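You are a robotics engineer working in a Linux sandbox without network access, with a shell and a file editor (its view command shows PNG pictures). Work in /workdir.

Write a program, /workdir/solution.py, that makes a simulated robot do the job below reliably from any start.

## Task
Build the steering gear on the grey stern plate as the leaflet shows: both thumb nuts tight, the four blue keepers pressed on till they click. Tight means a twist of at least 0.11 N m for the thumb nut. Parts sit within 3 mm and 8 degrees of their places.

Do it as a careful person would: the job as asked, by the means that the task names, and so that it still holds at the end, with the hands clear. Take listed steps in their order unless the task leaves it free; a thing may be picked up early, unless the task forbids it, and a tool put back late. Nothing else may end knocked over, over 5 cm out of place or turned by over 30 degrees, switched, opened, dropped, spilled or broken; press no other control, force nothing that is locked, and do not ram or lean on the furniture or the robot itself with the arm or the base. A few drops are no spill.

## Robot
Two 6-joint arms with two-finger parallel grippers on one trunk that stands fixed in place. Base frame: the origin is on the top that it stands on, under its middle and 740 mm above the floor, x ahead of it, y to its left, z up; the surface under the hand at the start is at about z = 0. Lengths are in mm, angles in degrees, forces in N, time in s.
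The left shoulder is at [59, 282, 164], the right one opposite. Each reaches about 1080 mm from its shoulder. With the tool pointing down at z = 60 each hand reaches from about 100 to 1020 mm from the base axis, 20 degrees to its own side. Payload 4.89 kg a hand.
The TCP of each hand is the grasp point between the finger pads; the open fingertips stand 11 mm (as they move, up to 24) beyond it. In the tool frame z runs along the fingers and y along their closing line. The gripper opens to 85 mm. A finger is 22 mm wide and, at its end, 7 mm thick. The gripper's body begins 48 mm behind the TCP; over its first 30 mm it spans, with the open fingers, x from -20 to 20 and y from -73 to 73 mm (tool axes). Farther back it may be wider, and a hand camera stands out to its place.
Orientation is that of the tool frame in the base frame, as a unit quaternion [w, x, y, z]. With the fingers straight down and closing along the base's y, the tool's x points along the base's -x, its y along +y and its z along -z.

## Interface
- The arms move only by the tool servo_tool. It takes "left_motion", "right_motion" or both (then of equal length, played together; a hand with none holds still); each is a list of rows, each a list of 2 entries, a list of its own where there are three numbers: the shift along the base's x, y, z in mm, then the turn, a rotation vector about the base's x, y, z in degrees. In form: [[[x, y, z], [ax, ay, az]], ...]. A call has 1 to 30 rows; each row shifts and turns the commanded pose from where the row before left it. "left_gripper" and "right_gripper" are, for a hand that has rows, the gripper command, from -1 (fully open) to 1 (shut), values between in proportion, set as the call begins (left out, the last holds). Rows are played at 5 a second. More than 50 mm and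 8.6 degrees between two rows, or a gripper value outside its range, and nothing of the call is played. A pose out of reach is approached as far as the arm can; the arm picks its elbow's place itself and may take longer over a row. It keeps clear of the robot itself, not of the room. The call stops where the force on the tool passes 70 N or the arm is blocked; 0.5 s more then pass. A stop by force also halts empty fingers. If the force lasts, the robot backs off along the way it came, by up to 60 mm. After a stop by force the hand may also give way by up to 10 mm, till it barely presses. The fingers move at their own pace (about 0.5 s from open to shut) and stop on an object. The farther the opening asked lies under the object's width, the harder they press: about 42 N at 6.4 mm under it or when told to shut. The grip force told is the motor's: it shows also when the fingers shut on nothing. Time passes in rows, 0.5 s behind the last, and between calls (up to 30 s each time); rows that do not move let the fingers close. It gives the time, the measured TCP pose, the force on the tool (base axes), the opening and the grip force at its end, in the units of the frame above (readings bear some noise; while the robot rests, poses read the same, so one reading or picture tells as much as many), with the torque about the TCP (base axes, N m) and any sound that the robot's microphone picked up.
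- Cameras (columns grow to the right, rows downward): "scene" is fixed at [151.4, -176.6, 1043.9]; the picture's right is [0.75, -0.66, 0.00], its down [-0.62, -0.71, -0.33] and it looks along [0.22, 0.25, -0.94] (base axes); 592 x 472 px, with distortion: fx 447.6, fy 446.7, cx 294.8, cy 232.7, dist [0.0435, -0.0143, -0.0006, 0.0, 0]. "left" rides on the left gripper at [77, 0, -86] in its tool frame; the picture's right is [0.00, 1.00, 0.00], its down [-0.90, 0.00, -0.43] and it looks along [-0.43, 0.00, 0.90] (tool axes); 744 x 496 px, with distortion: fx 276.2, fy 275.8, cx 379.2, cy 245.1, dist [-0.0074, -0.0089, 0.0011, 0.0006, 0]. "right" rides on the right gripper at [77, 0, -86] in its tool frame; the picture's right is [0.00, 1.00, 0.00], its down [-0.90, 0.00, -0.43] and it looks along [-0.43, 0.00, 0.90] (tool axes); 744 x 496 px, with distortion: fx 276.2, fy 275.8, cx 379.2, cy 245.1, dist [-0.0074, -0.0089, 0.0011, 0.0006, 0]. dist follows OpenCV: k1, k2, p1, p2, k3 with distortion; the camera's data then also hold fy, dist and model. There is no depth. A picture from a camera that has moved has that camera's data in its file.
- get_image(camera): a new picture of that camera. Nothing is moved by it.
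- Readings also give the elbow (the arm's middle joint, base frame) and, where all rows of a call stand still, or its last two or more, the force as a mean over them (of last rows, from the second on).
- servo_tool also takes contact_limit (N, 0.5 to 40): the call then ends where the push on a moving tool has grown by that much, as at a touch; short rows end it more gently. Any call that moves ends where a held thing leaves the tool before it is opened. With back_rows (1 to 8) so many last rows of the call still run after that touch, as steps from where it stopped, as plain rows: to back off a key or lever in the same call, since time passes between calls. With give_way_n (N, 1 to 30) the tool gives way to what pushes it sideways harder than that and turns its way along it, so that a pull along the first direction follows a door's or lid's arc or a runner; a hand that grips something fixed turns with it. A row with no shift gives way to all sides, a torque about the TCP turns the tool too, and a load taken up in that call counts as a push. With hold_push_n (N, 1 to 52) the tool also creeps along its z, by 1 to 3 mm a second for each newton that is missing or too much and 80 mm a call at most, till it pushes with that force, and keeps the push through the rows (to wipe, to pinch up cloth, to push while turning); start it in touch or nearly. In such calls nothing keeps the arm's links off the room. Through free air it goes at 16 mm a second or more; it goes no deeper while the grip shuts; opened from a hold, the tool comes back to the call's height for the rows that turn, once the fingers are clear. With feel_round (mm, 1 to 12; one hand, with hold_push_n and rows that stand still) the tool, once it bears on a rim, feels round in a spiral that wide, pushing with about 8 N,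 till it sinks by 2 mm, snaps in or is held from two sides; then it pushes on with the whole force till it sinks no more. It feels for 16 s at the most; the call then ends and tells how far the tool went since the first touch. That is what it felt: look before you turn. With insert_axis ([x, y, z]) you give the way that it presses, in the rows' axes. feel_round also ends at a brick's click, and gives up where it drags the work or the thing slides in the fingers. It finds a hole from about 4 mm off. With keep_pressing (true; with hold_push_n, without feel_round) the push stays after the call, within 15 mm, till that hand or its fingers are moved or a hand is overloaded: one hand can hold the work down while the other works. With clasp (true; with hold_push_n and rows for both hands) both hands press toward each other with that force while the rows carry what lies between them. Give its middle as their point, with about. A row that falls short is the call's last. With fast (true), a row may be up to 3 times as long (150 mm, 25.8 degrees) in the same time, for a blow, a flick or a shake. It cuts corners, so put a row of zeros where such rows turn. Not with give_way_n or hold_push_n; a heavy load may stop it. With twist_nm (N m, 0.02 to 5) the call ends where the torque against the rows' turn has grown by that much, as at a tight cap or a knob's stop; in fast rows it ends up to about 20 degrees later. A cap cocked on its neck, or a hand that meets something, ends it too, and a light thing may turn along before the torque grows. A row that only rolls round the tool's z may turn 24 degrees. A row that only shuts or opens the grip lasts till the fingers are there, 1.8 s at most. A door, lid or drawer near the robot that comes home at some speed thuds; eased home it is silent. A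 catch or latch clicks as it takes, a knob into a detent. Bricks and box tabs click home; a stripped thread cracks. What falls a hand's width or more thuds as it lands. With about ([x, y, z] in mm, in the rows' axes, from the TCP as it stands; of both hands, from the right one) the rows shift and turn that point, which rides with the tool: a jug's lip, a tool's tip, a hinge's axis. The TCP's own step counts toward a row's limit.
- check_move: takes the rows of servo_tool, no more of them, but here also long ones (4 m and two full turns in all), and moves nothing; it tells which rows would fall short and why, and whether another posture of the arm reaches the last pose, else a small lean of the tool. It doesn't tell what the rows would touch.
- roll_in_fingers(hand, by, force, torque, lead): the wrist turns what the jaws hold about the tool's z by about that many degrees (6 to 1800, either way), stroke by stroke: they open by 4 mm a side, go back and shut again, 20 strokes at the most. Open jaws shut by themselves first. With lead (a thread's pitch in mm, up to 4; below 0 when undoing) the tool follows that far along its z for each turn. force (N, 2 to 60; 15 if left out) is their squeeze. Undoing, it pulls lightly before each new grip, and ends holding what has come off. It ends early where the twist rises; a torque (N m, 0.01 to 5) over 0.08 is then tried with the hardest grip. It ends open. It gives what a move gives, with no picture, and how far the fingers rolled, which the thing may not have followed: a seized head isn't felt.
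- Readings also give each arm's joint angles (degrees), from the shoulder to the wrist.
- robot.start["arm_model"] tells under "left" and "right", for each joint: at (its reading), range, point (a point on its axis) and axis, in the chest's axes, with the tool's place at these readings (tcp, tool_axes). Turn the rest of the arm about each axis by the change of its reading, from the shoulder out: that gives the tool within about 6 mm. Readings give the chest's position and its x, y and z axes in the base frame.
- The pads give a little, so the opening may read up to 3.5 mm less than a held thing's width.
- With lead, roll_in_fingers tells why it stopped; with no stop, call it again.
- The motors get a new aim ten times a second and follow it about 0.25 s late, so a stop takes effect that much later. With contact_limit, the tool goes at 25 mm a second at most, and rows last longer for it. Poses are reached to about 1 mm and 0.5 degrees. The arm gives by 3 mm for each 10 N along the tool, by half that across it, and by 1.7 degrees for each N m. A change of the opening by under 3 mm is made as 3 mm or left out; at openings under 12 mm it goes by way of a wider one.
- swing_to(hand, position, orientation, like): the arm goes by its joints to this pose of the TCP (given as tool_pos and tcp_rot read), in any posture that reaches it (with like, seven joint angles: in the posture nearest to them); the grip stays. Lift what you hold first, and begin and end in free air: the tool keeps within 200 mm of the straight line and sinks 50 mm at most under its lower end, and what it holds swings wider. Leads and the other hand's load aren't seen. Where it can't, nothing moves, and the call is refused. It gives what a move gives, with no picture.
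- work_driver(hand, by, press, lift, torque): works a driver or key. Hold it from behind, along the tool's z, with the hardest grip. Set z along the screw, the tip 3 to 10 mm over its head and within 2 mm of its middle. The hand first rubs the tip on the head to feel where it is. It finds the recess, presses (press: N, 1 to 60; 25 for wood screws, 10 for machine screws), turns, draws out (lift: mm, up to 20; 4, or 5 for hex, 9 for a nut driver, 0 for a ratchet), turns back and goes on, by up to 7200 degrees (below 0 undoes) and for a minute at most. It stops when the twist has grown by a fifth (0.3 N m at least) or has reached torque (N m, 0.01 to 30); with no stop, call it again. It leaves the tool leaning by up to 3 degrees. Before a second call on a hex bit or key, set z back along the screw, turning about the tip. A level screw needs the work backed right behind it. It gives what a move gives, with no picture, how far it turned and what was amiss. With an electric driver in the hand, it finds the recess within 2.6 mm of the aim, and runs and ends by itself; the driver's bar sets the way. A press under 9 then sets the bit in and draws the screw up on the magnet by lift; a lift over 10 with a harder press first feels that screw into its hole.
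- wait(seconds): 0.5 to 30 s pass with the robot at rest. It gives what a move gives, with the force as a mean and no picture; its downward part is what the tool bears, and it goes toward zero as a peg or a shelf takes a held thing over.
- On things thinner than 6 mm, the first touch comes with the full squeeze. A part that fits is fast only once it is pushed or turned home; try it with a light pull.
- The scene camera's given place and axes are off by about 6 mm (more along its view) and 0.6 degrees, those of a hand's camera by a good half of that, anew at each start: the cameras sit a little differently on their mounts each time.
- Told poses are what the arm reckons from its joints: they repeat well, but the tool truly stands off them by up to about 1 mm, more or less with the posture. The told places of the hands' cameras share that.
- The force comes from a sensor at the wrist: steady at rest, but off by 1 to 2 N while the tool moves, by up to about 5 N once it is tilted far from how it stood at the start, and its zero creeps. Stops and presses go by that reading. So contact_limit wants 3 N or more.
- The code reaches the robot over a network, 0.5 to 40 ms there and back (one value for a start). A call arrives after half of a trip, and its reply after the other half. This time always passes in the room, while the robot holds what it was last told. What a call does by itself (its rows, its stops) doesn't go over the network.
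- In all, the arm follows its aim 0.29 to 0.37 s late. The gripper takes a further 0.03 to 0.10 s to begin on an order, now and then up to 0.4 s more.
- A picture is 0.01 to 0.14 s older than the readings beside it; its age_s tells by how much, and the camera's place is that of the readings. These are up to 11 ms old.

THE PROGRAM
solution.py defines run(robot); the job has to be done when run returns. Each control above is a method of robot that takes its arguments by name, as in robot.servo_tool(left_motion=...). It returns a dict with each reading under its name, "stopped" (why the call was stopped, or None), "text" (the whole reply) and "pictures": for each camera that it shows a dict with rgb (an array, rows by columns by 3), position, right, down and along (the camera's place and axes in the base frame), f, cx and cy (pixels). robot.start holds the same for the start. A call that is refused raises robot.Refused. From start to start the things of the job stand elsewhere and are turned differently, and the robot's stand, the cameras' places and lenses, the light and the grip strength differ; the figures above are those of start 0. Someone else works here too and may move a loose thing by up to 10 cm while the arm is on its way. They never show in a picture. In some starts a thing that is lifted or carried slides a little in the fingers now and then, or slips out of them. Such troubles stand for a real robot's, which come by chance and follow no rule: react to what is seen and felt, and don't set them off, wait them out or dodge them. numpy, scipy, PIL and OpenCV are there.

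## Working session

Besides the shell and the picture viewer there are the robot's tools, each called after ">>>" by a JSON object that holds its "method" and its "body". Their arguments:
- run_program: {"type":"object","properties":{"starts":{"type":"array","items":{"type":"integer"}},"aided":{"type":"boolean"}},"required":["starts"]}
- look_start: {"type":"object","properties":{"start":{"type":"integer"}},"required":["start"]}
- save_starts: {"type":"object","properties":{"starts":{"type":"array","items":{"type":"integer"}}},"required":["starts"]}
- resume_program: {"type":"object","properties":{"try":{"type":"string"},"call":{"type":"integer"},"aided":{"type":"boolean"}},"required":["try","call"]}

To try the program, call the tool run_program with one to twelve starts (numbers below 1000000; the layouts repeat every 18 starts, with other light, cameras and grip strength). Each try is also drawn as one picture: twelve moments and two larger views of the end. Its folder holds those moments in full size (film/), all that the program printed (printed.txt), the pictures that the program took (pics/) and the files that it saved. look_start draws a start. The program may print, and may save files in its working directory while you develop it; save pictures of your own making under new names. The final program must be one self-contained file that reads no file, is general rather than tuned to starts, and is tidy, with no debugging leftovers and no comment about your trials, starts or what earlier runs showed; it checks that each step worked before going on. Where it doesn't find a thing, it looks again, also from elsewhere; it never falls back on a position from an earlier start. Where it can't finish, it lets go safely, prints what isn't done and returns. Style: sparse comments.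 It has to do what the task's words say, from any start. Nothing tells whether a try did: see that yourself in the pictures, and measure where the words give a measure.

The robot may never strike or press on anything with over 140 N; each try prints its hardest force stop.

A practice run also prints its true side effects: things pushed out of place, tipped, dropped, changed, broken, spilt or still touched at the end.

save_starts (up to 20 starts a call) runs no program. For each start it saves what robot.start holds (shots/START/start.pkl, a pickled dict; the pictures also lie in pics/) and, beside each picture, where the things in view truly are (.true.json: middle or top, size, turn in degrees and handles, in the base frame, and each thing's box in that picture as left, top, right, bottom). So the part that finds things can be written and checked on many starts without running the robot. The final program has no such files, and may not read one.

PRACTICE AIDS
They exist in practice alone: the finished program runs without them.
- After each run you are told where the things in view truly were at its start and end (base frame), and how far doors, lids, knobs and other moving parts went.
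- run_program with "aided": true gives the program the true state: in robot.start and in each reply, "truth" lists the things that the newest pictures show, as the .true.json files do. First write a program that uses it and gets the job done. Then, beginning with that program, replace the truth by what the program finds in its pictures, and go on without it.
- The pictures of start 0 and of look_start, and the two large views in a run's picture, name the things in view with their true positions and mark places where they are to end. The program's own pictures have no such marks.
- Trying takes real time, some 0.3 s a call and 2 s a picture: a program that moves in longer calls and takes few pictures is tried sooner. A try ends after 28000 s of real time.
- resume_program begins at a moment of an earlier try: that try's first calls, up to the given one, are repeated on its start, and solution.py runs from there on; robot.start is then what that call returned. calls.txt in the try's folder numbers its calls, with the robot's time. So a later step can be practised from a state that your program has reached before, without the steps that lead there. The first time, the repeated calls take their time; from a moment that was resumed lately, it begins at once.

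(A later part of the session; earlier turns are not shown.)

>>> {"method": "run_program", "body": {"starts": [54,55,56,60,62,64,65,66,67]}}

```text
start 54: the program ran to its end; ended at 1718 s after 1197 calls; force stops 0; side effects: none; picture: runs/034_start54/film.png
truly, at the start (base frame, mm): steering servo middle [166.0, -225.0, 32.0], turned -92.0 degrees; rudder bush middle [454.0, -3.0, 14.0], turned 112.0 degrees; rudder bush middle [394.0, -25.0, 14.0], turned 23.0 degrees; red tiller middle [352.0, 324.0, 7.0], turned 81.0 degrees; green tiller middle [476.0, -218.0, 7.0], turned 0.0 degrees; servo horn middle [534.0, -122.0, 10.0], turned 177.0 degrees; tie bar middle [505.0, 70.0, 14.0], turned -90.0 degrees; drag link middle [454.0, 77.0, 14.0], turned -91.0 degrees; thumb nut middle [145.0, 294.0, 11.0], turned -40.0 degrees; thumb nut middle [487.0, -61.0, 11.0], turned 154.0 degrees; link keeper middle [210.0, 134.0, 7.0], turned -88.0 degrees; link keeper middle [465.0, 224.0, 7.0], turned -77.0 degrees; link keeper middle [374.0, -244.0, 7.0], turned 174.0 degrees; link keeper middle [436.0, 175.0, 7.0], turned -3.0 degrees; leaflet middle [667.0, 32.0, 133.0], turned -89.0 degrees; fore deck middle [535.0, 441.0, 9.0], turned -90.0 degrees
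truly, at the end (base frame, mm): steering servo middle [270.0, 110.0, 45.0], turned -90.0 degrees; rudder bush middle [370.0, 120.0, 50.0], turned 89.0 degrees; rudder bush middle [371.0, 20.0, 50.0], turned 0.0 degrees; red tiller middle [350.0, 120.0, 57.0], turned -89.0 degrees; green tiller middle [336.0, 20.0, 57.0], turned -90.0 degrees; servo horn middle [285.0, 96.0, 73.0], turned -90.0 degrees; tie bar middle [330.0, 70.0, 71.0], turned -90.0 degrees; drag link middle [300.0, 58.0, 70.0], turned -90.0 degrees; thumb nut middle [270.0, 151.0, 63.0], turned -94.0 degrees; thumb nut middle [270.0, 69.0, 63.0], turned 165.0 degrees; link keeper middle [301.0, 96.0, 80.0], turned -116.0 degrees; link keeper middle [329.0, 119.0, 80.0], turned -100.0 degrees; link keeper middle [300.0, 21.0, 79.0], turned -132.0 degrees; link keeper middle [330.0, 20.0, 80.0], turned -42.0 degrees; leaflet middle [667.0, 32.0, 133.0], turned -89.0 degrees; wheelhouse roof middle [280.0, 390.0, 12.0], turned -90.0 degrees
The steering gear is built.
calls 1197 time 1718.3 cpu 256

start 55: the program ran to its end; ended at 1710 s after 1156 calls; force stops 0; side effects: none; picture: runs/034_start55/film.png
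truly, at the start (base frame, mm): steering servo middle [166.0, -190.0, 32.0], turned 36.0 degrees; rudder bush middle [150.0, -52.0, 14.0], turned 163.0 degrees; rudder bush middle [202.0, -123.0, 14.0], turned 2.0 degrees; red tiller middle [220.0, 98.0, 10.0], turned -12.0 degrees; green tiller middle [370.0, -303.0, 7.0], turned -149.0 degrees; servo horn middle [462.0, -69.0, 10.0], turned 27.0 degrees; tie bar middle [506.0, 49.0, 14.0], turned -92.0 degrees; drag link middle [455.0, 70.0, 15.0], turned -90.0 degrees; thumb nut middle [401.0, 197.0, 11.0], turned 0.0 degrees; thumb nut middle [530.0, -102.0, 11.0], turned 98.0 degrees; link keeper middle [516.0, 229.0, 7.0], turned -139.0 degrees; link keeper middle [170.0, 265.0, 7.0], turned 57.0 degrees; link keeper middle [421.0, -13.0, 7.0], turned 129.0 degrees; link keeper middle [456.0, -8.0, 7.0], turned -80.0 degrees; leaflet middle [667.0, 57.0, 133.0], turned -89.0 degrees; fore deck middle [535.0, 441.0, 9.0], turned -90.0 degrees
truly, at the end (base frame, mm): steering servo middle [270.0, 110.0, 45.0], turned -90.0 degrees; rudder bush middle [370.0, 20.0, 50.0], turned -159.0 degrees; rudder bush middle [370.0, 120.0, 50.0], turned -7.0 degrees; red tiller middle [350.0, 120.0, 57.0], turned -91.0 degrees; green tiller middle [335.0, 21.0, 56.0], turned -91.0 degrees; servo horn middle [285.0, 96.0, 73.0], turned -88.0 degrees; tie bar middle [329.0, 71.0, 70.0], turned -90.0 degrees; drag link middle [300.0, 59.0, 70.0], turned -91.0 degrees; thumb nut middle [270.0, 69.0, 63.0], turned -101.0 degrees; thumb nut middle [270.0, 151.0, 63.0], turned 143.0 degrees; link keeper middle [329.0, 120.0, 80.0], turned -170.0 degrees; link keeper middle [301.0, 96.0, 80.0], turned 61.0 degrees; link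 keeper middle [329.0, 21.0, 80.0], turned 171.0 degrees; link keeper middle [299.0, 22.0, 78.0], turned -129.0 degrees; leaflet middle [667.0, 57.0, 133.0], turned -89.0 degrees; wheelhouse roof middle [280.0, 390.0, 12.0], turned -90.0 degrees
The steering gear is built.
calls 1156 time 1709.9 cpu 246

start 56: the program ran to its end; ended at 1865 s after 1226 calls; force stops 0; side effects: none; picture: runs/034_start56/film.png
truly, at the start (base frame, mm): steering servo middle [134.0, -131.0, 32.0], turned -176.0 degrees; rudder bush middle [487.0, 210.0, 14.0], turned -174.0 degrees; rudder bush middle [132.0, -60.0, 14.0], turned -46.0 degrees; red tiller middle [146.0, 136.0, 7.0], turned -162.0 degrees; green tiller middle [435.0, -431.0, 7.0], turned 27.0 degrees; servo horn middle [285.0, -409.0, 10.0], turned 152.0 degrees; tie bar middle [503.0, -48.0, 14.0], turned -95.0 degrees; drag link middle [455.0, -30.0, 15.0], turned -90.0 degrees; thumb nut middle [177.0, 10.0, 11.0], turned -166.0 degrees; thumb nut middle [222.0, -9.0, 11.0], turned -135.0 degrees; link keeper middle [479.0, 172.0, 7.0], turned -62.0 degrees; link keeper middle [420.0, 223.0, 7.0], turned -127.0 degrees; link keeper middle [533.0, 170.0, 7.0], turned -86.0 degrees; link keeper middle [443.0, -337.0, 7.0], turned -166.0 degrees; leaflet middle [638.0, -146.0, 133.0], turned -90.0 degrees; fore deck middle [535.0, 341.0, 9.0], turned -90.0 degrees
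truly, at the end (base frame, mm): steering servo middle [270.0, 10.0, 45.0], turned -90.0 degrees; rudder bush middle [370.0, 21.0, 50.0], turned 179.0 degrees; rudder bush middle [371.0, -80.0, 50.0], turned -41.0 degrees; red tiller middle [350.0, 21.0, 57.0], turned -91.0 degrees; green tiller middle [336.0, -80.0, 57.0], turned -90.0 degrees; servo horn middle [285.0, -4.0, 73.0], turned -90.0 degrees; tie bar middle [330.0, -29.0, 71.0], turned -90.0 degrees; drag link middle [300.0, -42.0, 70.0], turned -90.0 degrees; thumb nut middle [270.0, -31.0, 63.0], turned 173.0 degrees; thumb nut middle [270.0, 51.0, 63.0], turned 156.0 degrees; link keeper middle [300.0, -80.0, 79.0], turned -110.0 degrees; link keeper middle [301.0, -4.0, 80.0], turned -137.0 degrees; link keeper middle [330.0, -80.0, 80.0], turned -130.0 degrees; link keeper middle [329.0, 21.0, 80.0], turned -121.0 degrees; leaflet middle [638.0, -146.0, 133.0], turned -90.0 degrees; aft deck middle [405.0, 345.0, 16.0], turned -90.0 degrees
The steering gear is built.
calls 1226 time 1865.2 cpu 282

start 60: the program ran to its end; ended at 1675 s after 1205 calls; force stops 0; side effects: none; picture: runs/034_start60/film.png
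truly, at the start (base frame, mm): steering servo middle [478.0, -199.0, 32.0], turned 71.0 degrees; rudder bush middle [118.0, 39.0, 14.0], turned 159.0 degrees; rudder bush middle [476.0, -15.0, 14.0], turned 27.0 degrees; red tiller middle [475.0, 201.0, 7.0], turned -5.0 degrees; green tiller middle [299.0, 198.0, 10.0], turned 138.0 degrees; servo horn middle [508.0, -94.0, 10.0], turned -39.0 degrees; tie bar middle [501.0, 75.0, 14.0], turned -93.0 degrees; drag link middle [460.0, 67.0, 15.0], turned -92.0 degrees; thumb nut middle [297.0, 252.0, 15.0], turned -179.0 degrees; thumb nut middle [121.0, -117.0, 11.0], turned 102.0 degrees; link keeper middle [536.0, -12.0, 7.0], turned 62.0 degrees; link keeper middle [579.0, 178.0, 7.0], turned 107.0 degrees; link keeper middle [216.0, -207.0, 7.0], turned 71.0 degrees; link keeper middle [231.0, 84.0, 7.0], turned 25.0 degrees; leaflet middle [661.0, -78.0, 133.0], turned -91.0 degrees; fore deck middle [535.0, 441.0, 9.0], turned -90.0 degrees
truly, at the end (base frame, mm): steering servo middle [270.0, 110.0, 45.0], turned -90.0 degrees; rudder bush middle [370.0, 20.0, 50.0], turned 156.0 degrees; rudder bush middle [370.0, 120.0, 50.0], turned 0.0 degrees; red tiller middle [350.0, 119.0, 57.0], turned -89.0 degrees; green tiller middle [336.0, 20.0, 57.0], turned -89.0 degrees; servo horn middle [284.0, 96.0, 73.0], turned -91.0 degrees; tie bar middle [329.0, 69.0, 71.0], turned -90.0 degrees; drag link middle [300.0, 57.0, 70.0], turned -90.0 degrees; thumb nut middle [270.0, 69.0, 63.0], turned 170.0 degrees; thumb nut middle [270.0, 151.0, 63.0], turned 104.0 degrees; link keeper middle [329.0, 119.0, 80.0], turned 49.0 degrees; link keeper middle [329.0, 20.0, 80.0], turned 155.0 degrees; link keeper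 middle [299.0, 19.0, 79.0], turned 31.0 degrees; link keeper middle [300.0, 95.0, 80.0], turned 24.0 degrees; wheelhouse roof middle [280.0, 390.0, 12.0], turned -90.0 degrees; leaflet middle [661.0, -78.0, 133.0], turned -91.0 degrees
Trouble while trying to fit the green tiller: the left arm didn't arrive: stopped in row 3 (left hand): the held thing left the tool; the commanded pose is now the measured one
The steering gear is built.
calls 1205 time 1674.6 cpu 256

start 62: the program ran to its end; ended at 1916 s after 1260 calls; force stops 0; side effects: none; picture: runs/034_start62/film.png
truly, at the start (base frame, mm): steering servo middle [148.0, -32.0, 32.0], turned 73.0 degrees; rudder bush middle [366.0, 278.0, 14.0], turned 97.0 degrees; rudder bush middle [352.0, -379.0, 14.0], turned 16.0 degrees; red tiller middle [285.0, 264.0, 9.0], turned -122.0 degrees; green tiller middle [348.0, 21.0, 21.0], turned 0.0 degrees; servo horn middle [295.0, -268.0, 10.0], turned -116.0 degrees; tie bar middle [441.0, 22.0, 14.0], turned -95.0 degrees; drag link middle [405.0, 20.0, 15.0], turned -90.0 degrees; thumb nut middle [130.0, 258.0, 11.0], turned 77.0 degrees; thumb nut middle [298.0, -361.0, 11.0], turned -1.0 degrees; link keeper middle [153.0, 138.0, 7.0], turned 3.0 degrees; link keeper middle [131.0, 57.0, 7.0], turned -76.0 degrees; link keeper middle [431.0, -71.0, 7.0], turned 156.0 degrees; link keeper middle [183.0, -289.0, 7.0], turned 163.0 degrees; leaflet middle [614.0, -20.0, 133.0], turned -90.0 degrees
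truly, at the end (base frame, mm): steering servo middle [220.0, 60.0, 45.0], turned -91.0 degrees; rudder bush middle [320.0, 70.0, 50.0], turned 39.0 degrees; rudder bush middle [321.0, -30.0, 50.0], turned 83.0 degrees; red tiller middle [300.0, 70.0, 57.0], turned -90.0 degrees; green tiller middle [286.0, -30.0, 57.0], turned -89.0 degrees; servo horn middle [234.0, 46.0, 73.0], turned -91.0 degrees; tie bar middle [279.0, 20.0, 71.0], turned -90.0 degrees; drag link middle [249.0, 7.0, 70.0], turned -90.0 degrees; thumb nut middle [220.0, 19.0, 63.0], turned 66.0 degrees; thumb nut middle [220.0, 101.0, 63.0], turned 37.0 degrees; link keeper middle [250.0, -31.0, 79.0], turned 36.0 degrees; link keeper middle [280.0, -30.0, 80.0], turned -108.0 degrees; link keeper middle [279.0, 70.0, 80.0], turned -158.0 degrees; link keeper middle [250.0, 46.0, 80.0], turned 133.0 degrees; leaflet middle [614.0, -20.0, 133.0], turned -90.0 degrees; wheelhouse roof middle [230.0, 340.0, 12.0], turned -90.0 degrees
Trouble while trying to fit the red tiller: the fingers met something on the way to the red tiller
The steering gear is built.
calls 1260 time 1915.8 cpu 287

start 64: the program ran to its end; ended at 1987 s after 1392 calls; force stops 0; side effects: none; picture: runs/034_start64/film.png
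truly, at the start (base frame, mm): steering servo middle [277.0, -365.0, 32.0], turned 175.0 degrees; rudder bush middle [136.0, 69.0, 14.0], turned -93.0 degrees; rudder bush middle [236.0, -34.0, 14.0], turned -107.0 degrees; red tiller middle [307.0, 258.0, 11.0], turned 20.0 degrees; green tiller middle [473.0, -73.0, 7.0], turned 126.0 degrees; servo horn middle [387.0, -320.0, 10.0], turned -144.0 degrees; tie bar middle [490.0, 105.0, 14.0], turned -91.0 degrees; drag link middle [455.0, 70.0, 15.0], turned -90.0 degrees; thumb nut middle [209.0, 196.0, 11.0], turned 116.0 degrees; thumb nut middle [153.0, -25.0, 11.0], turned -42.0 degrees; link keeper middle [326.0, 179.0, 7.0], turned -49.0 degrees; link keeper middle [443.0, 304.0, 7.0], turned -108.0 degrees; link keeper middle [131.0, -76.0, 7.0], turned 105.0 degrees; link keeper middle [465.0, 197.0, 7.0], turned 91.0 degrees; leaflet middle [664.0, 30.0, 133.0], turned -90.0 degrees; fore deck middle [535.0, 441.0, 9.0], turned -90.0 degrees
truly, at the end (base frame, mm): steering servo middle [270.0, 110.0, 45.0], turned -90.0 degrees; rudder bush middle [371.0, 20.0, 50.0], turned 176.0 degrees; rudder bush middle [370.0, 120.0, 50.0], turned -143.0 degrees; red tiller middle [350.0, 120.0, 57.0], turned -90.0 degrees; green tiller middle [336.0, 20.0, 57.0], turned -90.0 degrees; servo horn middle [285.0, 96.0, 73.0], turned -90.0 degrees; tie bar middle [330.0, 70.0, 71.0], turned -90.0 degrees; drag link middle [300.0, 58.0, 70.0], turned -90.0 degrees; thumb nut middle [270.0, 151.0, 63.0], turned 121.0 degrees; thumb nut middle [270.0, 69.0, 63.0], turned -41.0 degrees; link keeper middle [301.0, 96.0, 80.0], turned -84.0 degrees; link keeper middle [330.0, 20.0, 80.0], turned -157.0 degrees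; link keeper middle [300.0, 20.0, 79.0], turned 65.0 degrees; link keeper middle [329.0, 120.0, 80.0], turned 61.0 degrees; leaflet middle [664.0, 30.0, 133.0], turned -90.0 degrees; wheelhouse roof middle [280.0, 390.0, 12.0], turned -90.0 degrees
Trouble while trying to fit the bush: the left arm didn't arrive: stopped in row 15 (left hand): the held thing left the tool; the commanded pose is now the measured one
Trouble while trying to fit the green tiller: the right arm didn't arrive: stopped in row 9 (right hand): the held thing left the tool; the commanded pose is now the measured one
Trouble while trying to fit the green tiller: the green tiller isn't where it was
Trouble while trying to fit the green tiller: the fingers met something on the way to the green tiller
The steering gear is built.
calls 1392 time 1987.3 cpu 316

start 65: the program ran to its end; ended at 1927 s after 1393 calls; force stops 0; side effects: none; picture: runs/034_start65/film.png
truly, at the start (base frame, mm): steering servo middle [319.0, -311.0, 32.0], turned 37.0 degrees; rudder bush middle [520.0, 296.0, 14.0], turned 161.0 degrees; rudder bush middle [202.0, -88.0, 14.0], turned -67.0 degrees; red tiller middle [341.0, 218.0, 11.0], turned 43.0 degrees; green tiller middle [291.0, -120.0, 11.0], turned 177.0 degrees; servo horn middle [210.0, 75.0, 10.0], turned 94.0 degrees; tie bar middle [496.0, 69.0, 14.0], turned -97.0 degrees; drag link middle [455.0, 70.0, 15.0], turned -90.0 degrees; thumb nut middle [232.0, 119.0, 12.0], turned -32.0 degrees; thumb nut middle [218.0, -187.0, 11.0], turned -65.0 degrees; link keeper middle [433.0, -13.0, 7.0], turned -171.0 degrees; link keeper middle [157.0, 48.0, 7.0], turned -9.0 degrees; link keeper middle [466.0, 257.0, 7.0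], turned 171.0 degrees; link keeper middle [430.0, -244.0, 7.0], turned -121.0 degrees; leaflet middle [646.0, 31.0, 133.0], turned -93.0 degrees; fore deck middle [535.0, 441.0, 9.0], turned -90.0 degrees
truly, at the end (base frame, mm): steering servo middle [270.0, 110.0, 45.0], turned -91.0 degrees; rudder bush middle [370.0, 120.0, 50.0], turned 143.0 degrees; rudder bush middle [371.0, 20.0, 50.0], turned -48.0 degrees; red tiller middle [350.0, 119.0, 57.0], turned -88.0 degrees; green tiller middle [336.0, 19.0, 57.0], turned -89.0 degrees; servo horn middle [285.0, 96.0, 73.0], turned -91.0 degrees; tie bar middle [329.0, 69.0, 71.0], turned -90.0 degrees; drag link middle [300.0, 57.0, 70.0], turned -90.0 degrees; thumb nut middle [270.0, 151.0, 63.0], turned -85.0 degrees; thumb nut middle [270.0, 69.0, 63.0], turned -140.0 degrees; link keeper middle [300.0, 19.0, 79.0], turned 149.0 degrees; link keeper middle [301.0, 96.0, 80.0], turned -25.0 degrees; link keeper middle [329.0, 119.0, 80.0], turned 145.0 degrees; link keeper middle [330.0, 19.0, 80.0], turned -76.0 degrees; leaflet middle [646.0, 31.0, 133.0], turned -93.0 degrees; wheelhouse roof middle [280.0, 390.0, 12.0], turned -90.0 degrees
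Trouble while trying to fit the red tiller: the right arm didn't arrive: None
The steering gear is built.
calls 1393 time 1927.2 cpu 301

start 66: the program ran to its end; ended at 1696 s after 1168 calls; force stops 0; side effects: none; picture: runs/034_start66/film.png
truly, at the start (base frame, mm): steering servo middle [519.0, -239.0, 32.0], turned 96.0 degrees; rudder bush middle [178.0, -21.0, 14.0], turned 5.0 degrees; rudder bush middle [492.0, -91.0, 14.0], turned 7.0 degrees; red tiller middle [411.0, 81.0, 13.0], turned -178.0 degrees; green tiller middle [419.0, -301.0, 7.0], turned 106.0 degrees; servo horn middle [342.0, -252.0, 10.0], turned -164.0 degrees; tie bar middle [505.0, 70.0, 14.0], turned -90.0 degrees; drag link middle [455.0, 70.0, 15.0], turned -90.0 degrees; thumb nut middle [115.0, 187.0, 11.0], turned -120.0 degrees; thumb nut middle [183.0, 94.0, 11.0], turned 133.0 degrees; link keeper middle [491.0, 156.0, 7.0], turned -105.0 degrees; link keeper middle [438.0, -2.0, 7.0], turned 68.0 degrees; link keeper middle [460.0, -50.0, 7.0], turned 112.0 degrees; link keeper middle [230.0, 27.0, 7.0], turned -13.0 degrees; leaflet middle [664.0, 30.0, 133.0], turned -90.0 degrees; fore deck middle [535.0, 441.0, 9.0], turned -90.0 degrees
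truly, at the end (base frame, mm): steering servo middle [270.0, 110.0, 45.0], turned -90.0 degrees; rudder bush middle [370.0, 20.0, 50.0], turned 24.0 degrees; rudder bush middle [369.0, 120.0, 50.0], turned -6.0 degrees; red tiller middle [350.0, 120.0, 57.0], turned -92.0 degrees; green tiller middle [336.0, 21.0, 57.0], turned -91.0 degrees; servo horn middle [284.0, 97.0, 73.0], turned -90.0 degrees; tie bar middle [329.0, 71.0, 71.0], turned -90.0 degrees; drag link middle [300.0, 59.0, 70.0], turned -90.0 degrees; thumb nut middle [270.0, 151.0, 63.0], turned -130.0 degrees; thumb nut middle [270.0, 69.0, 63.0], turned 54.0 degrees; link keeper middle [329.0, 121.0, 80.0], turned -136.0 degrees; link keeper middle [299.0, 21.0, 79.0], turned 21.0 degrees; link keeper middle [329.0, 21.0, 80.0], turned 160.0 degrees; link keeper middle [300.0, 97.0, 80.0], turned -17.0 degrees; leaflet middle [664.0, 30.0, 133.0], turned -90.0 degrees; wheelhouse roof middle [280.0, 390.0, 12.0], turned -90.0 degrees
The steering gear is built.
calls 1168 time 1695.9 cpu 259

start 67: the program ran to its end; ended at 219 s after 182 calls; force stops 0; side effects: none; picture: runs/034_start67/film.png
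truly, at the start (base frame, mm): steering servo middle [210.0, -315.0, 32.0], turned -102.0 degrees; rudder bush middle [227.0, 2.0, 14.0], turned 28.0 degrees; rudder bush middle [128.0, -213.0, 14.0], turned -55.0 degrees; red tiller middle [312.0, 215.0, 11.0], turned -179.0 degrees; green tiller middle [280.0, -160.0, 7.0], turned 3.0 degrees; servo horn middle [420.0, -21.0, 10.0], turned 132.0 degrees; tie bar middle [495.0, 72.0, 14.0], turned -83.0 degrees; drag link middle [455.0, 70.0, 15.0], turned -90.0 degrees; thumb nut middle [213.0, 162.0, 11.0], turned 47.0 degrees; thumb nut middle [497.0, -31.0, 11.0], turned 28.0 degrees; link keeper middle [423.0, 155.0, 7.0], turned 11.0 degrees; link keeper middle [372.0, 334.0, 7.0], turned 14.0 degrees; link keeper middle [468.0, -177.0, 7.0], turned 156.0 degrees; link keeper middle [475.0, -141.0, 7.0], turned 68.0 degrees; leaflet middle [664.0, 27.0, 133.0], turned -92.0 degrees; fore deck middle [535.0, 441.0, 9.0], turned -90.0 degrees
truly, at the end (base frame, mm): steering servo middle [210.0, -315.0, 32.0], turned -102.0 degrees; rudder bush middle [227.0, 2.0, 14.0], turned 28.0 degrees; rudder bush middle [128.0, -213.0, 14.0], turned -55.0 degrees; green tiller middle [280.0, -160.0, 7.0], turned 3.0 degrees; servo horn middle [420.0, -21.0, 10.0], turned 132.0 degrees; tie bar middle [495.0, 72.0, 14.0], turned -83.0 degrees; drag link middle [455.0, 70.0, 15.0], turned -90.0 degrees; thumb nut middle [497.0, -31.0, 11.0], turned 28.0 degrees; link keeper middle [423.0, 155.0, 7.0], turned 11.0 degrees; link keeper middle [372.0, 334.0, 7.0], turned 14.0 degrees; link keeper middle [475.0, -141.0, 7.0], turned 68.0 degrees
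Trouble while trying to fit the servo: the left arm didn't arrive: None
Trouble while trying to fit the servo: the right arm stands at the end of its reach
Trouble while trying to fit the servo: the right arm stands at the end of its reach
Trouble while trying to fit the servo: the right arm stands at the end of its reach
Trouble while trying to fit the servo: the right arm stands at the end of its reach
Trouble while trying to fit the servo: the right arm stands at the end of its reach
Trouble while trying to fit the servo: the right arm stands at the end of its reach
Not done: a servo isn't fitted; a nut isn't fitted; a nut isn't fitted; a bush isn't fitted; a bush isn't fitted; a red tiller isn't fitted; a green tiller isn't fitted; a horn isn't fitted; a tie bar isn't fitted; a drag link isn't fitted; a keeper isn't fitted; a keeper isn't fitted; a keeper isn't fitted; a keeper isn't fitted; the linkage isn't centred
calls 182 time 218.8 cpu 91
```

```bash
cd /workdir && ls && wc -l src/*.py && tail -n 40 runs/034_start67/log.txt | cut -c1-260; grep -c leant runs/034*/log.txt
```

```text
around.sh
brk.py
build.py
cal0.pkl
col.pkl
core.py
dev1.py
dev2.py
dev3.py
dev4.py
dev5.py
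dev6.py
dev_drop.py
dev_fit.py
dev_log.py
dev_rec.py
dev_state.py
dv.py
ed.py
lg.py
lib0.py
log.txt
m1.py
m2.py
m3.py
m4.py
mkstate.py
mont.py
none1.pkl
none2.pkl
o1.txt
o2.txt
o3.txt
o3_none.txt
o4.txt
off.py
pics
plate_fit.pkl
runs
shots
sm.py
solution.py
src
src_015
src_025
start0
t1.py
t10.py
t11.py
t12.py
t13.py
t14.py
t15.py
t16.py
t17.py
t18.py
t19.py
t2.py
t20.py
t21.py
t22.py
t23.py
t24.py
t25.py
t26.py
t27.py
t28.py
t29.py
t3.py
t30.py
t31.py
t32.py
t33.py
t34.py
t35.py
t36.py
t37.py
t38.py
t39.py
t4.py
t40.py
t41.py
t42.py
t43.py
t44.py
t45.py
t46.py
t47.py
t48.py
t49.py
t5.py
t50.py
t51.py
t6.py
t7.py
t8.py
t9.py
v
vz.py
    90 src/a_geom.py
   148 src/b_shape.py
   103 src/c_parts.py
   227 src/d_vision.py
   213 src/e_arm.py
   193 src/f_cell.py
   309 src/g_find.py
   140 src/h_survey.py
   255 src/i_grasp.py
   214 src/j_hands.py
   212 src/k_build.py
   297 src/l_fasten.py
  2401 total
#155 187s r serv glide<follow p[-363.16 -308.53  547.53] F[ 3.3 -0.2  0.6] T[-0.09  0.36  0.16] g85.1/0.0  right joints allow a turn about the tool's z of: [230.0, -120.0]
#156 188s r wait glide<follow p[-362.96 -308.63  547.83] F[3.2 0.  0.4] T[-0.09  0.33  0.14] g85.1/0.1  
#157 194s r serv follow<travel p[-416.1  -343.9   614.98] F[ 2.4 -1.4  2.4] T[-0.35  0.19  0.37] g85.1/0.0  right joints allow a turn about the tool's z of: [170.0, -170.0]
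PRINT Trouble while trying to fit the servo: the right arm stands at the end of its reach
#158 195s l wait withdraw<recover p[-159.73 -385.83  159.46] F[ 0.1  0.4 -0.5] T[-0.06  0.01  0.  ] g39.2/0.0  
#159 196s l serv withdraw<recover p[-159.98 -385.77  189.26] F[-0.4  0.1 -0.5] T[-0.01 -0.07  0.  ] g39.2/0.0  left joints allow a turn about the tool's z of: [140.0, -200.0]
#160 197s l serv withdraw<recover p[-159.98 -385.87  189.26] F[-0.2  0.1 -0.3] T[-0.02 -0.05  0.  ] g39.2/0.1  left joints allow a turn about the tool's z of: [140.0, -200.0]
#161 198s r wait withdraw<recover p[-416.   -344.    615.08] F[ 2.  -1.6  2.3] T[-0.34  0.17  0.34] g85.1/0.0  
#162 199s r serv withdraw<recover p[-416.   -344.    615.08] F[ 2.  -1.4  2.4] T[-0.35  0.17  0.32] g85.1/0.0  right joints allow a turn about the tool's z of: [170.0, -170.0]
STEP fit the servo call 162 t 199.3 cpu 91
PRINT Trouble while trying to fit the servo: the right arm stands at the end of its reach
#163 200s l wait withdraw<recover p[-159.98 -385.87  189.26] F[-0.2  0.1 -0.3] T[-0.01 -0.03  0.  ] g39.2/0.0  
#164 201s l serv withdraw<recover p[-159.98 -385.87  189.26] F[-0.2  0.1 -0.1] T[-0.01 -0.04  0.  ] g39.2/0.0  left joints allow a turn about the tool's z of: [140.0, -200.0]
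#165 202s r wait withdraw<recover p[-416.   -344.    615.08] F[ 2.2 -1.3  2.5] T[-0.37  0.18  0.34] g85.1/0.1  
#166 203s r serv withdraw<recover p[-416.   -344.    615.08] F[ 2.1 -1.4  2.5] T[-0.36  0.17  0.34] g85.1/0.1  right joints allow a turn about the tool's z of: [170.0, -170.0]
STEP fit the servo call 166 t 203.2 cpu 91
PRINT Trouble while trying to fit the servo: the right arm stands at the end of its reach
#167 204s l wait withdraw<recover p[-159.98 -385.87  189.26] F[-0.2  0.2 -0.5] T[-0.01 -0.04  0.  ] g39.2/0.1  
#168 205s l serv withdraw<recover p[-159.98 -385.87  189.26] F[-0.3  0.3 -0.4] T[-0.04 -0.06  0.  ] g39.2/0.1  left joints allow a turn about the tool's z of: [140.0, -200.0]
#169 206s r wait withdraw<recover p[-416.   -344.    615.08] F[ 2.  -1.5  2.7] T[-0.39  0.18  0.32] g85.1/0.1  
#170 207s r serv withdraw<recover p[-416.   -344.    615.08] F[ 2.2 -1.4  2.6] T[-0.37  0.2   0.35] g85.1/0.0  right joints allow a turn about the tool's z of: [170.0, -170.0]
STEP fit the servo call 170 t 207.1 cpu 91
PRINT Trouble while trying to fit the servo: the right arm stands at the end of its reach
#171 208s l wait withdraw<recover p[-159.98 -385.87  189.26] F[-0.3  0.  -0.2] T[ 0.01 -0.05  0.  ] g39.2/0.0  
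#172 209s l serv withdraw<recover p[-159.98 -385.87  189.26] F[-0.1  0.1 -0.2] T[ 0.   -0.02 -0.01] g39.2/0.1  left joints allow a turn about the tool's z of: [140.0, -200.0]
#173 210s r wait withdraw<recover p[-416.   -344.    615.08] F[ 2.1 -1.3  2.4] T[-0.35  0.17  0.33] g85.1/0.1  
#174 211s r serv withdraw<recover p[-416.   -344.    615.08] F[ 2.1 -1.5  2.3] T[-0.34  0.17  0.33] g85.1/0.2  right joints allow a turn about the tool's z of: [170.0, -170.0]
STEP fit the servo call 174 t 211.0 cpu 91
PRINT Trouble while trying to fit the servo: the right arm stands at the end of its reach
#175 212s l wait withdraw<recover p[-159.98 -385.87  189.26] F[-0.4  0.2  0. ] T[-0.02 -0.06  0.  ] g39.2/0.0  
#176 213s l serv withdraw<recover p[-159.98 -385.87  189.26] F[-0.4  0.3 -0.3] T[-0.03 -0.07 -0.01] g39.2/0.0  left joints allow a turn about the tool's z of: [140.0, -200.0]
#177 214s r wait withdraw<recover p[-416.   -344.    615.08] F[ 1.9 -1.3  2.5] T[-0.37  0.18  0.3 ] g85.1/0.0  
#178 215s r serv withdraw<recover p[-416.   -344.    615.08] F[ 2.3 -1.5  2.3] T[-0.33  0.17  0.35] g85.1/0.0  right joints allow a turn about the tool's z of: [170.0, -170.0]
STEP fit the servo call 178 t 214.9 cpu 91
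PRINT Trouble while trying to fit the servo: the right arm stands at the end of its reach
#179 216s l wait withdraw<recover p[-159.98 -385.87  189.26] F[-0.3  0.3 -0.1] T[-0.03 -0.06  0.  ] g39.2/0.1  
#180 217s l serv withdraw<recover p[-159.98 -385.87  189.26] F[-0.2  0.  -0.3] T[ 0.01 -0.03 -0.01] g39.2/0.0  left joints allow a turn about the tool's z of: [140.0, -200.0]
#181 218s r wait withdraw<recover p[-416.   -344.    615.08] F[ 2.2 -1.6  2.5] T[-0.37  0.18  0.34] g85.1/0.0  
#182 219s r serv withdraw<recover p[-416.   -344.    615.08] F[ 2.4 -1.4  2.4] T[-0.34  0.19  0.37] g85.1/0.2  right joints allow a turn about the tool's z of: [170.0, -170.0]
PRINT Not done: a servo isn't fitted; a nut isn't fitted; a nut isn't fitted; a bush isn't fitted; a bush isn't fitted; a red tiller isn't fitted; a green tiller isn't fitted; a horn isn't fitted; a tie bar isn't fitted; a drag link isn't fitted; a keeper isn'
runs/034_start54/log.txt:0
runs/034_start55/log.txt:0
runs/034_start56/log.txt:0
runs/034_start60/log.txt:0
runs/034_start62/log.txt:0
runs/034_start64/log.txt:0
runs/034_start65/log.txt:0
runs/034_start66/log.txt:0
runs/034_start67/log.txt:0
```

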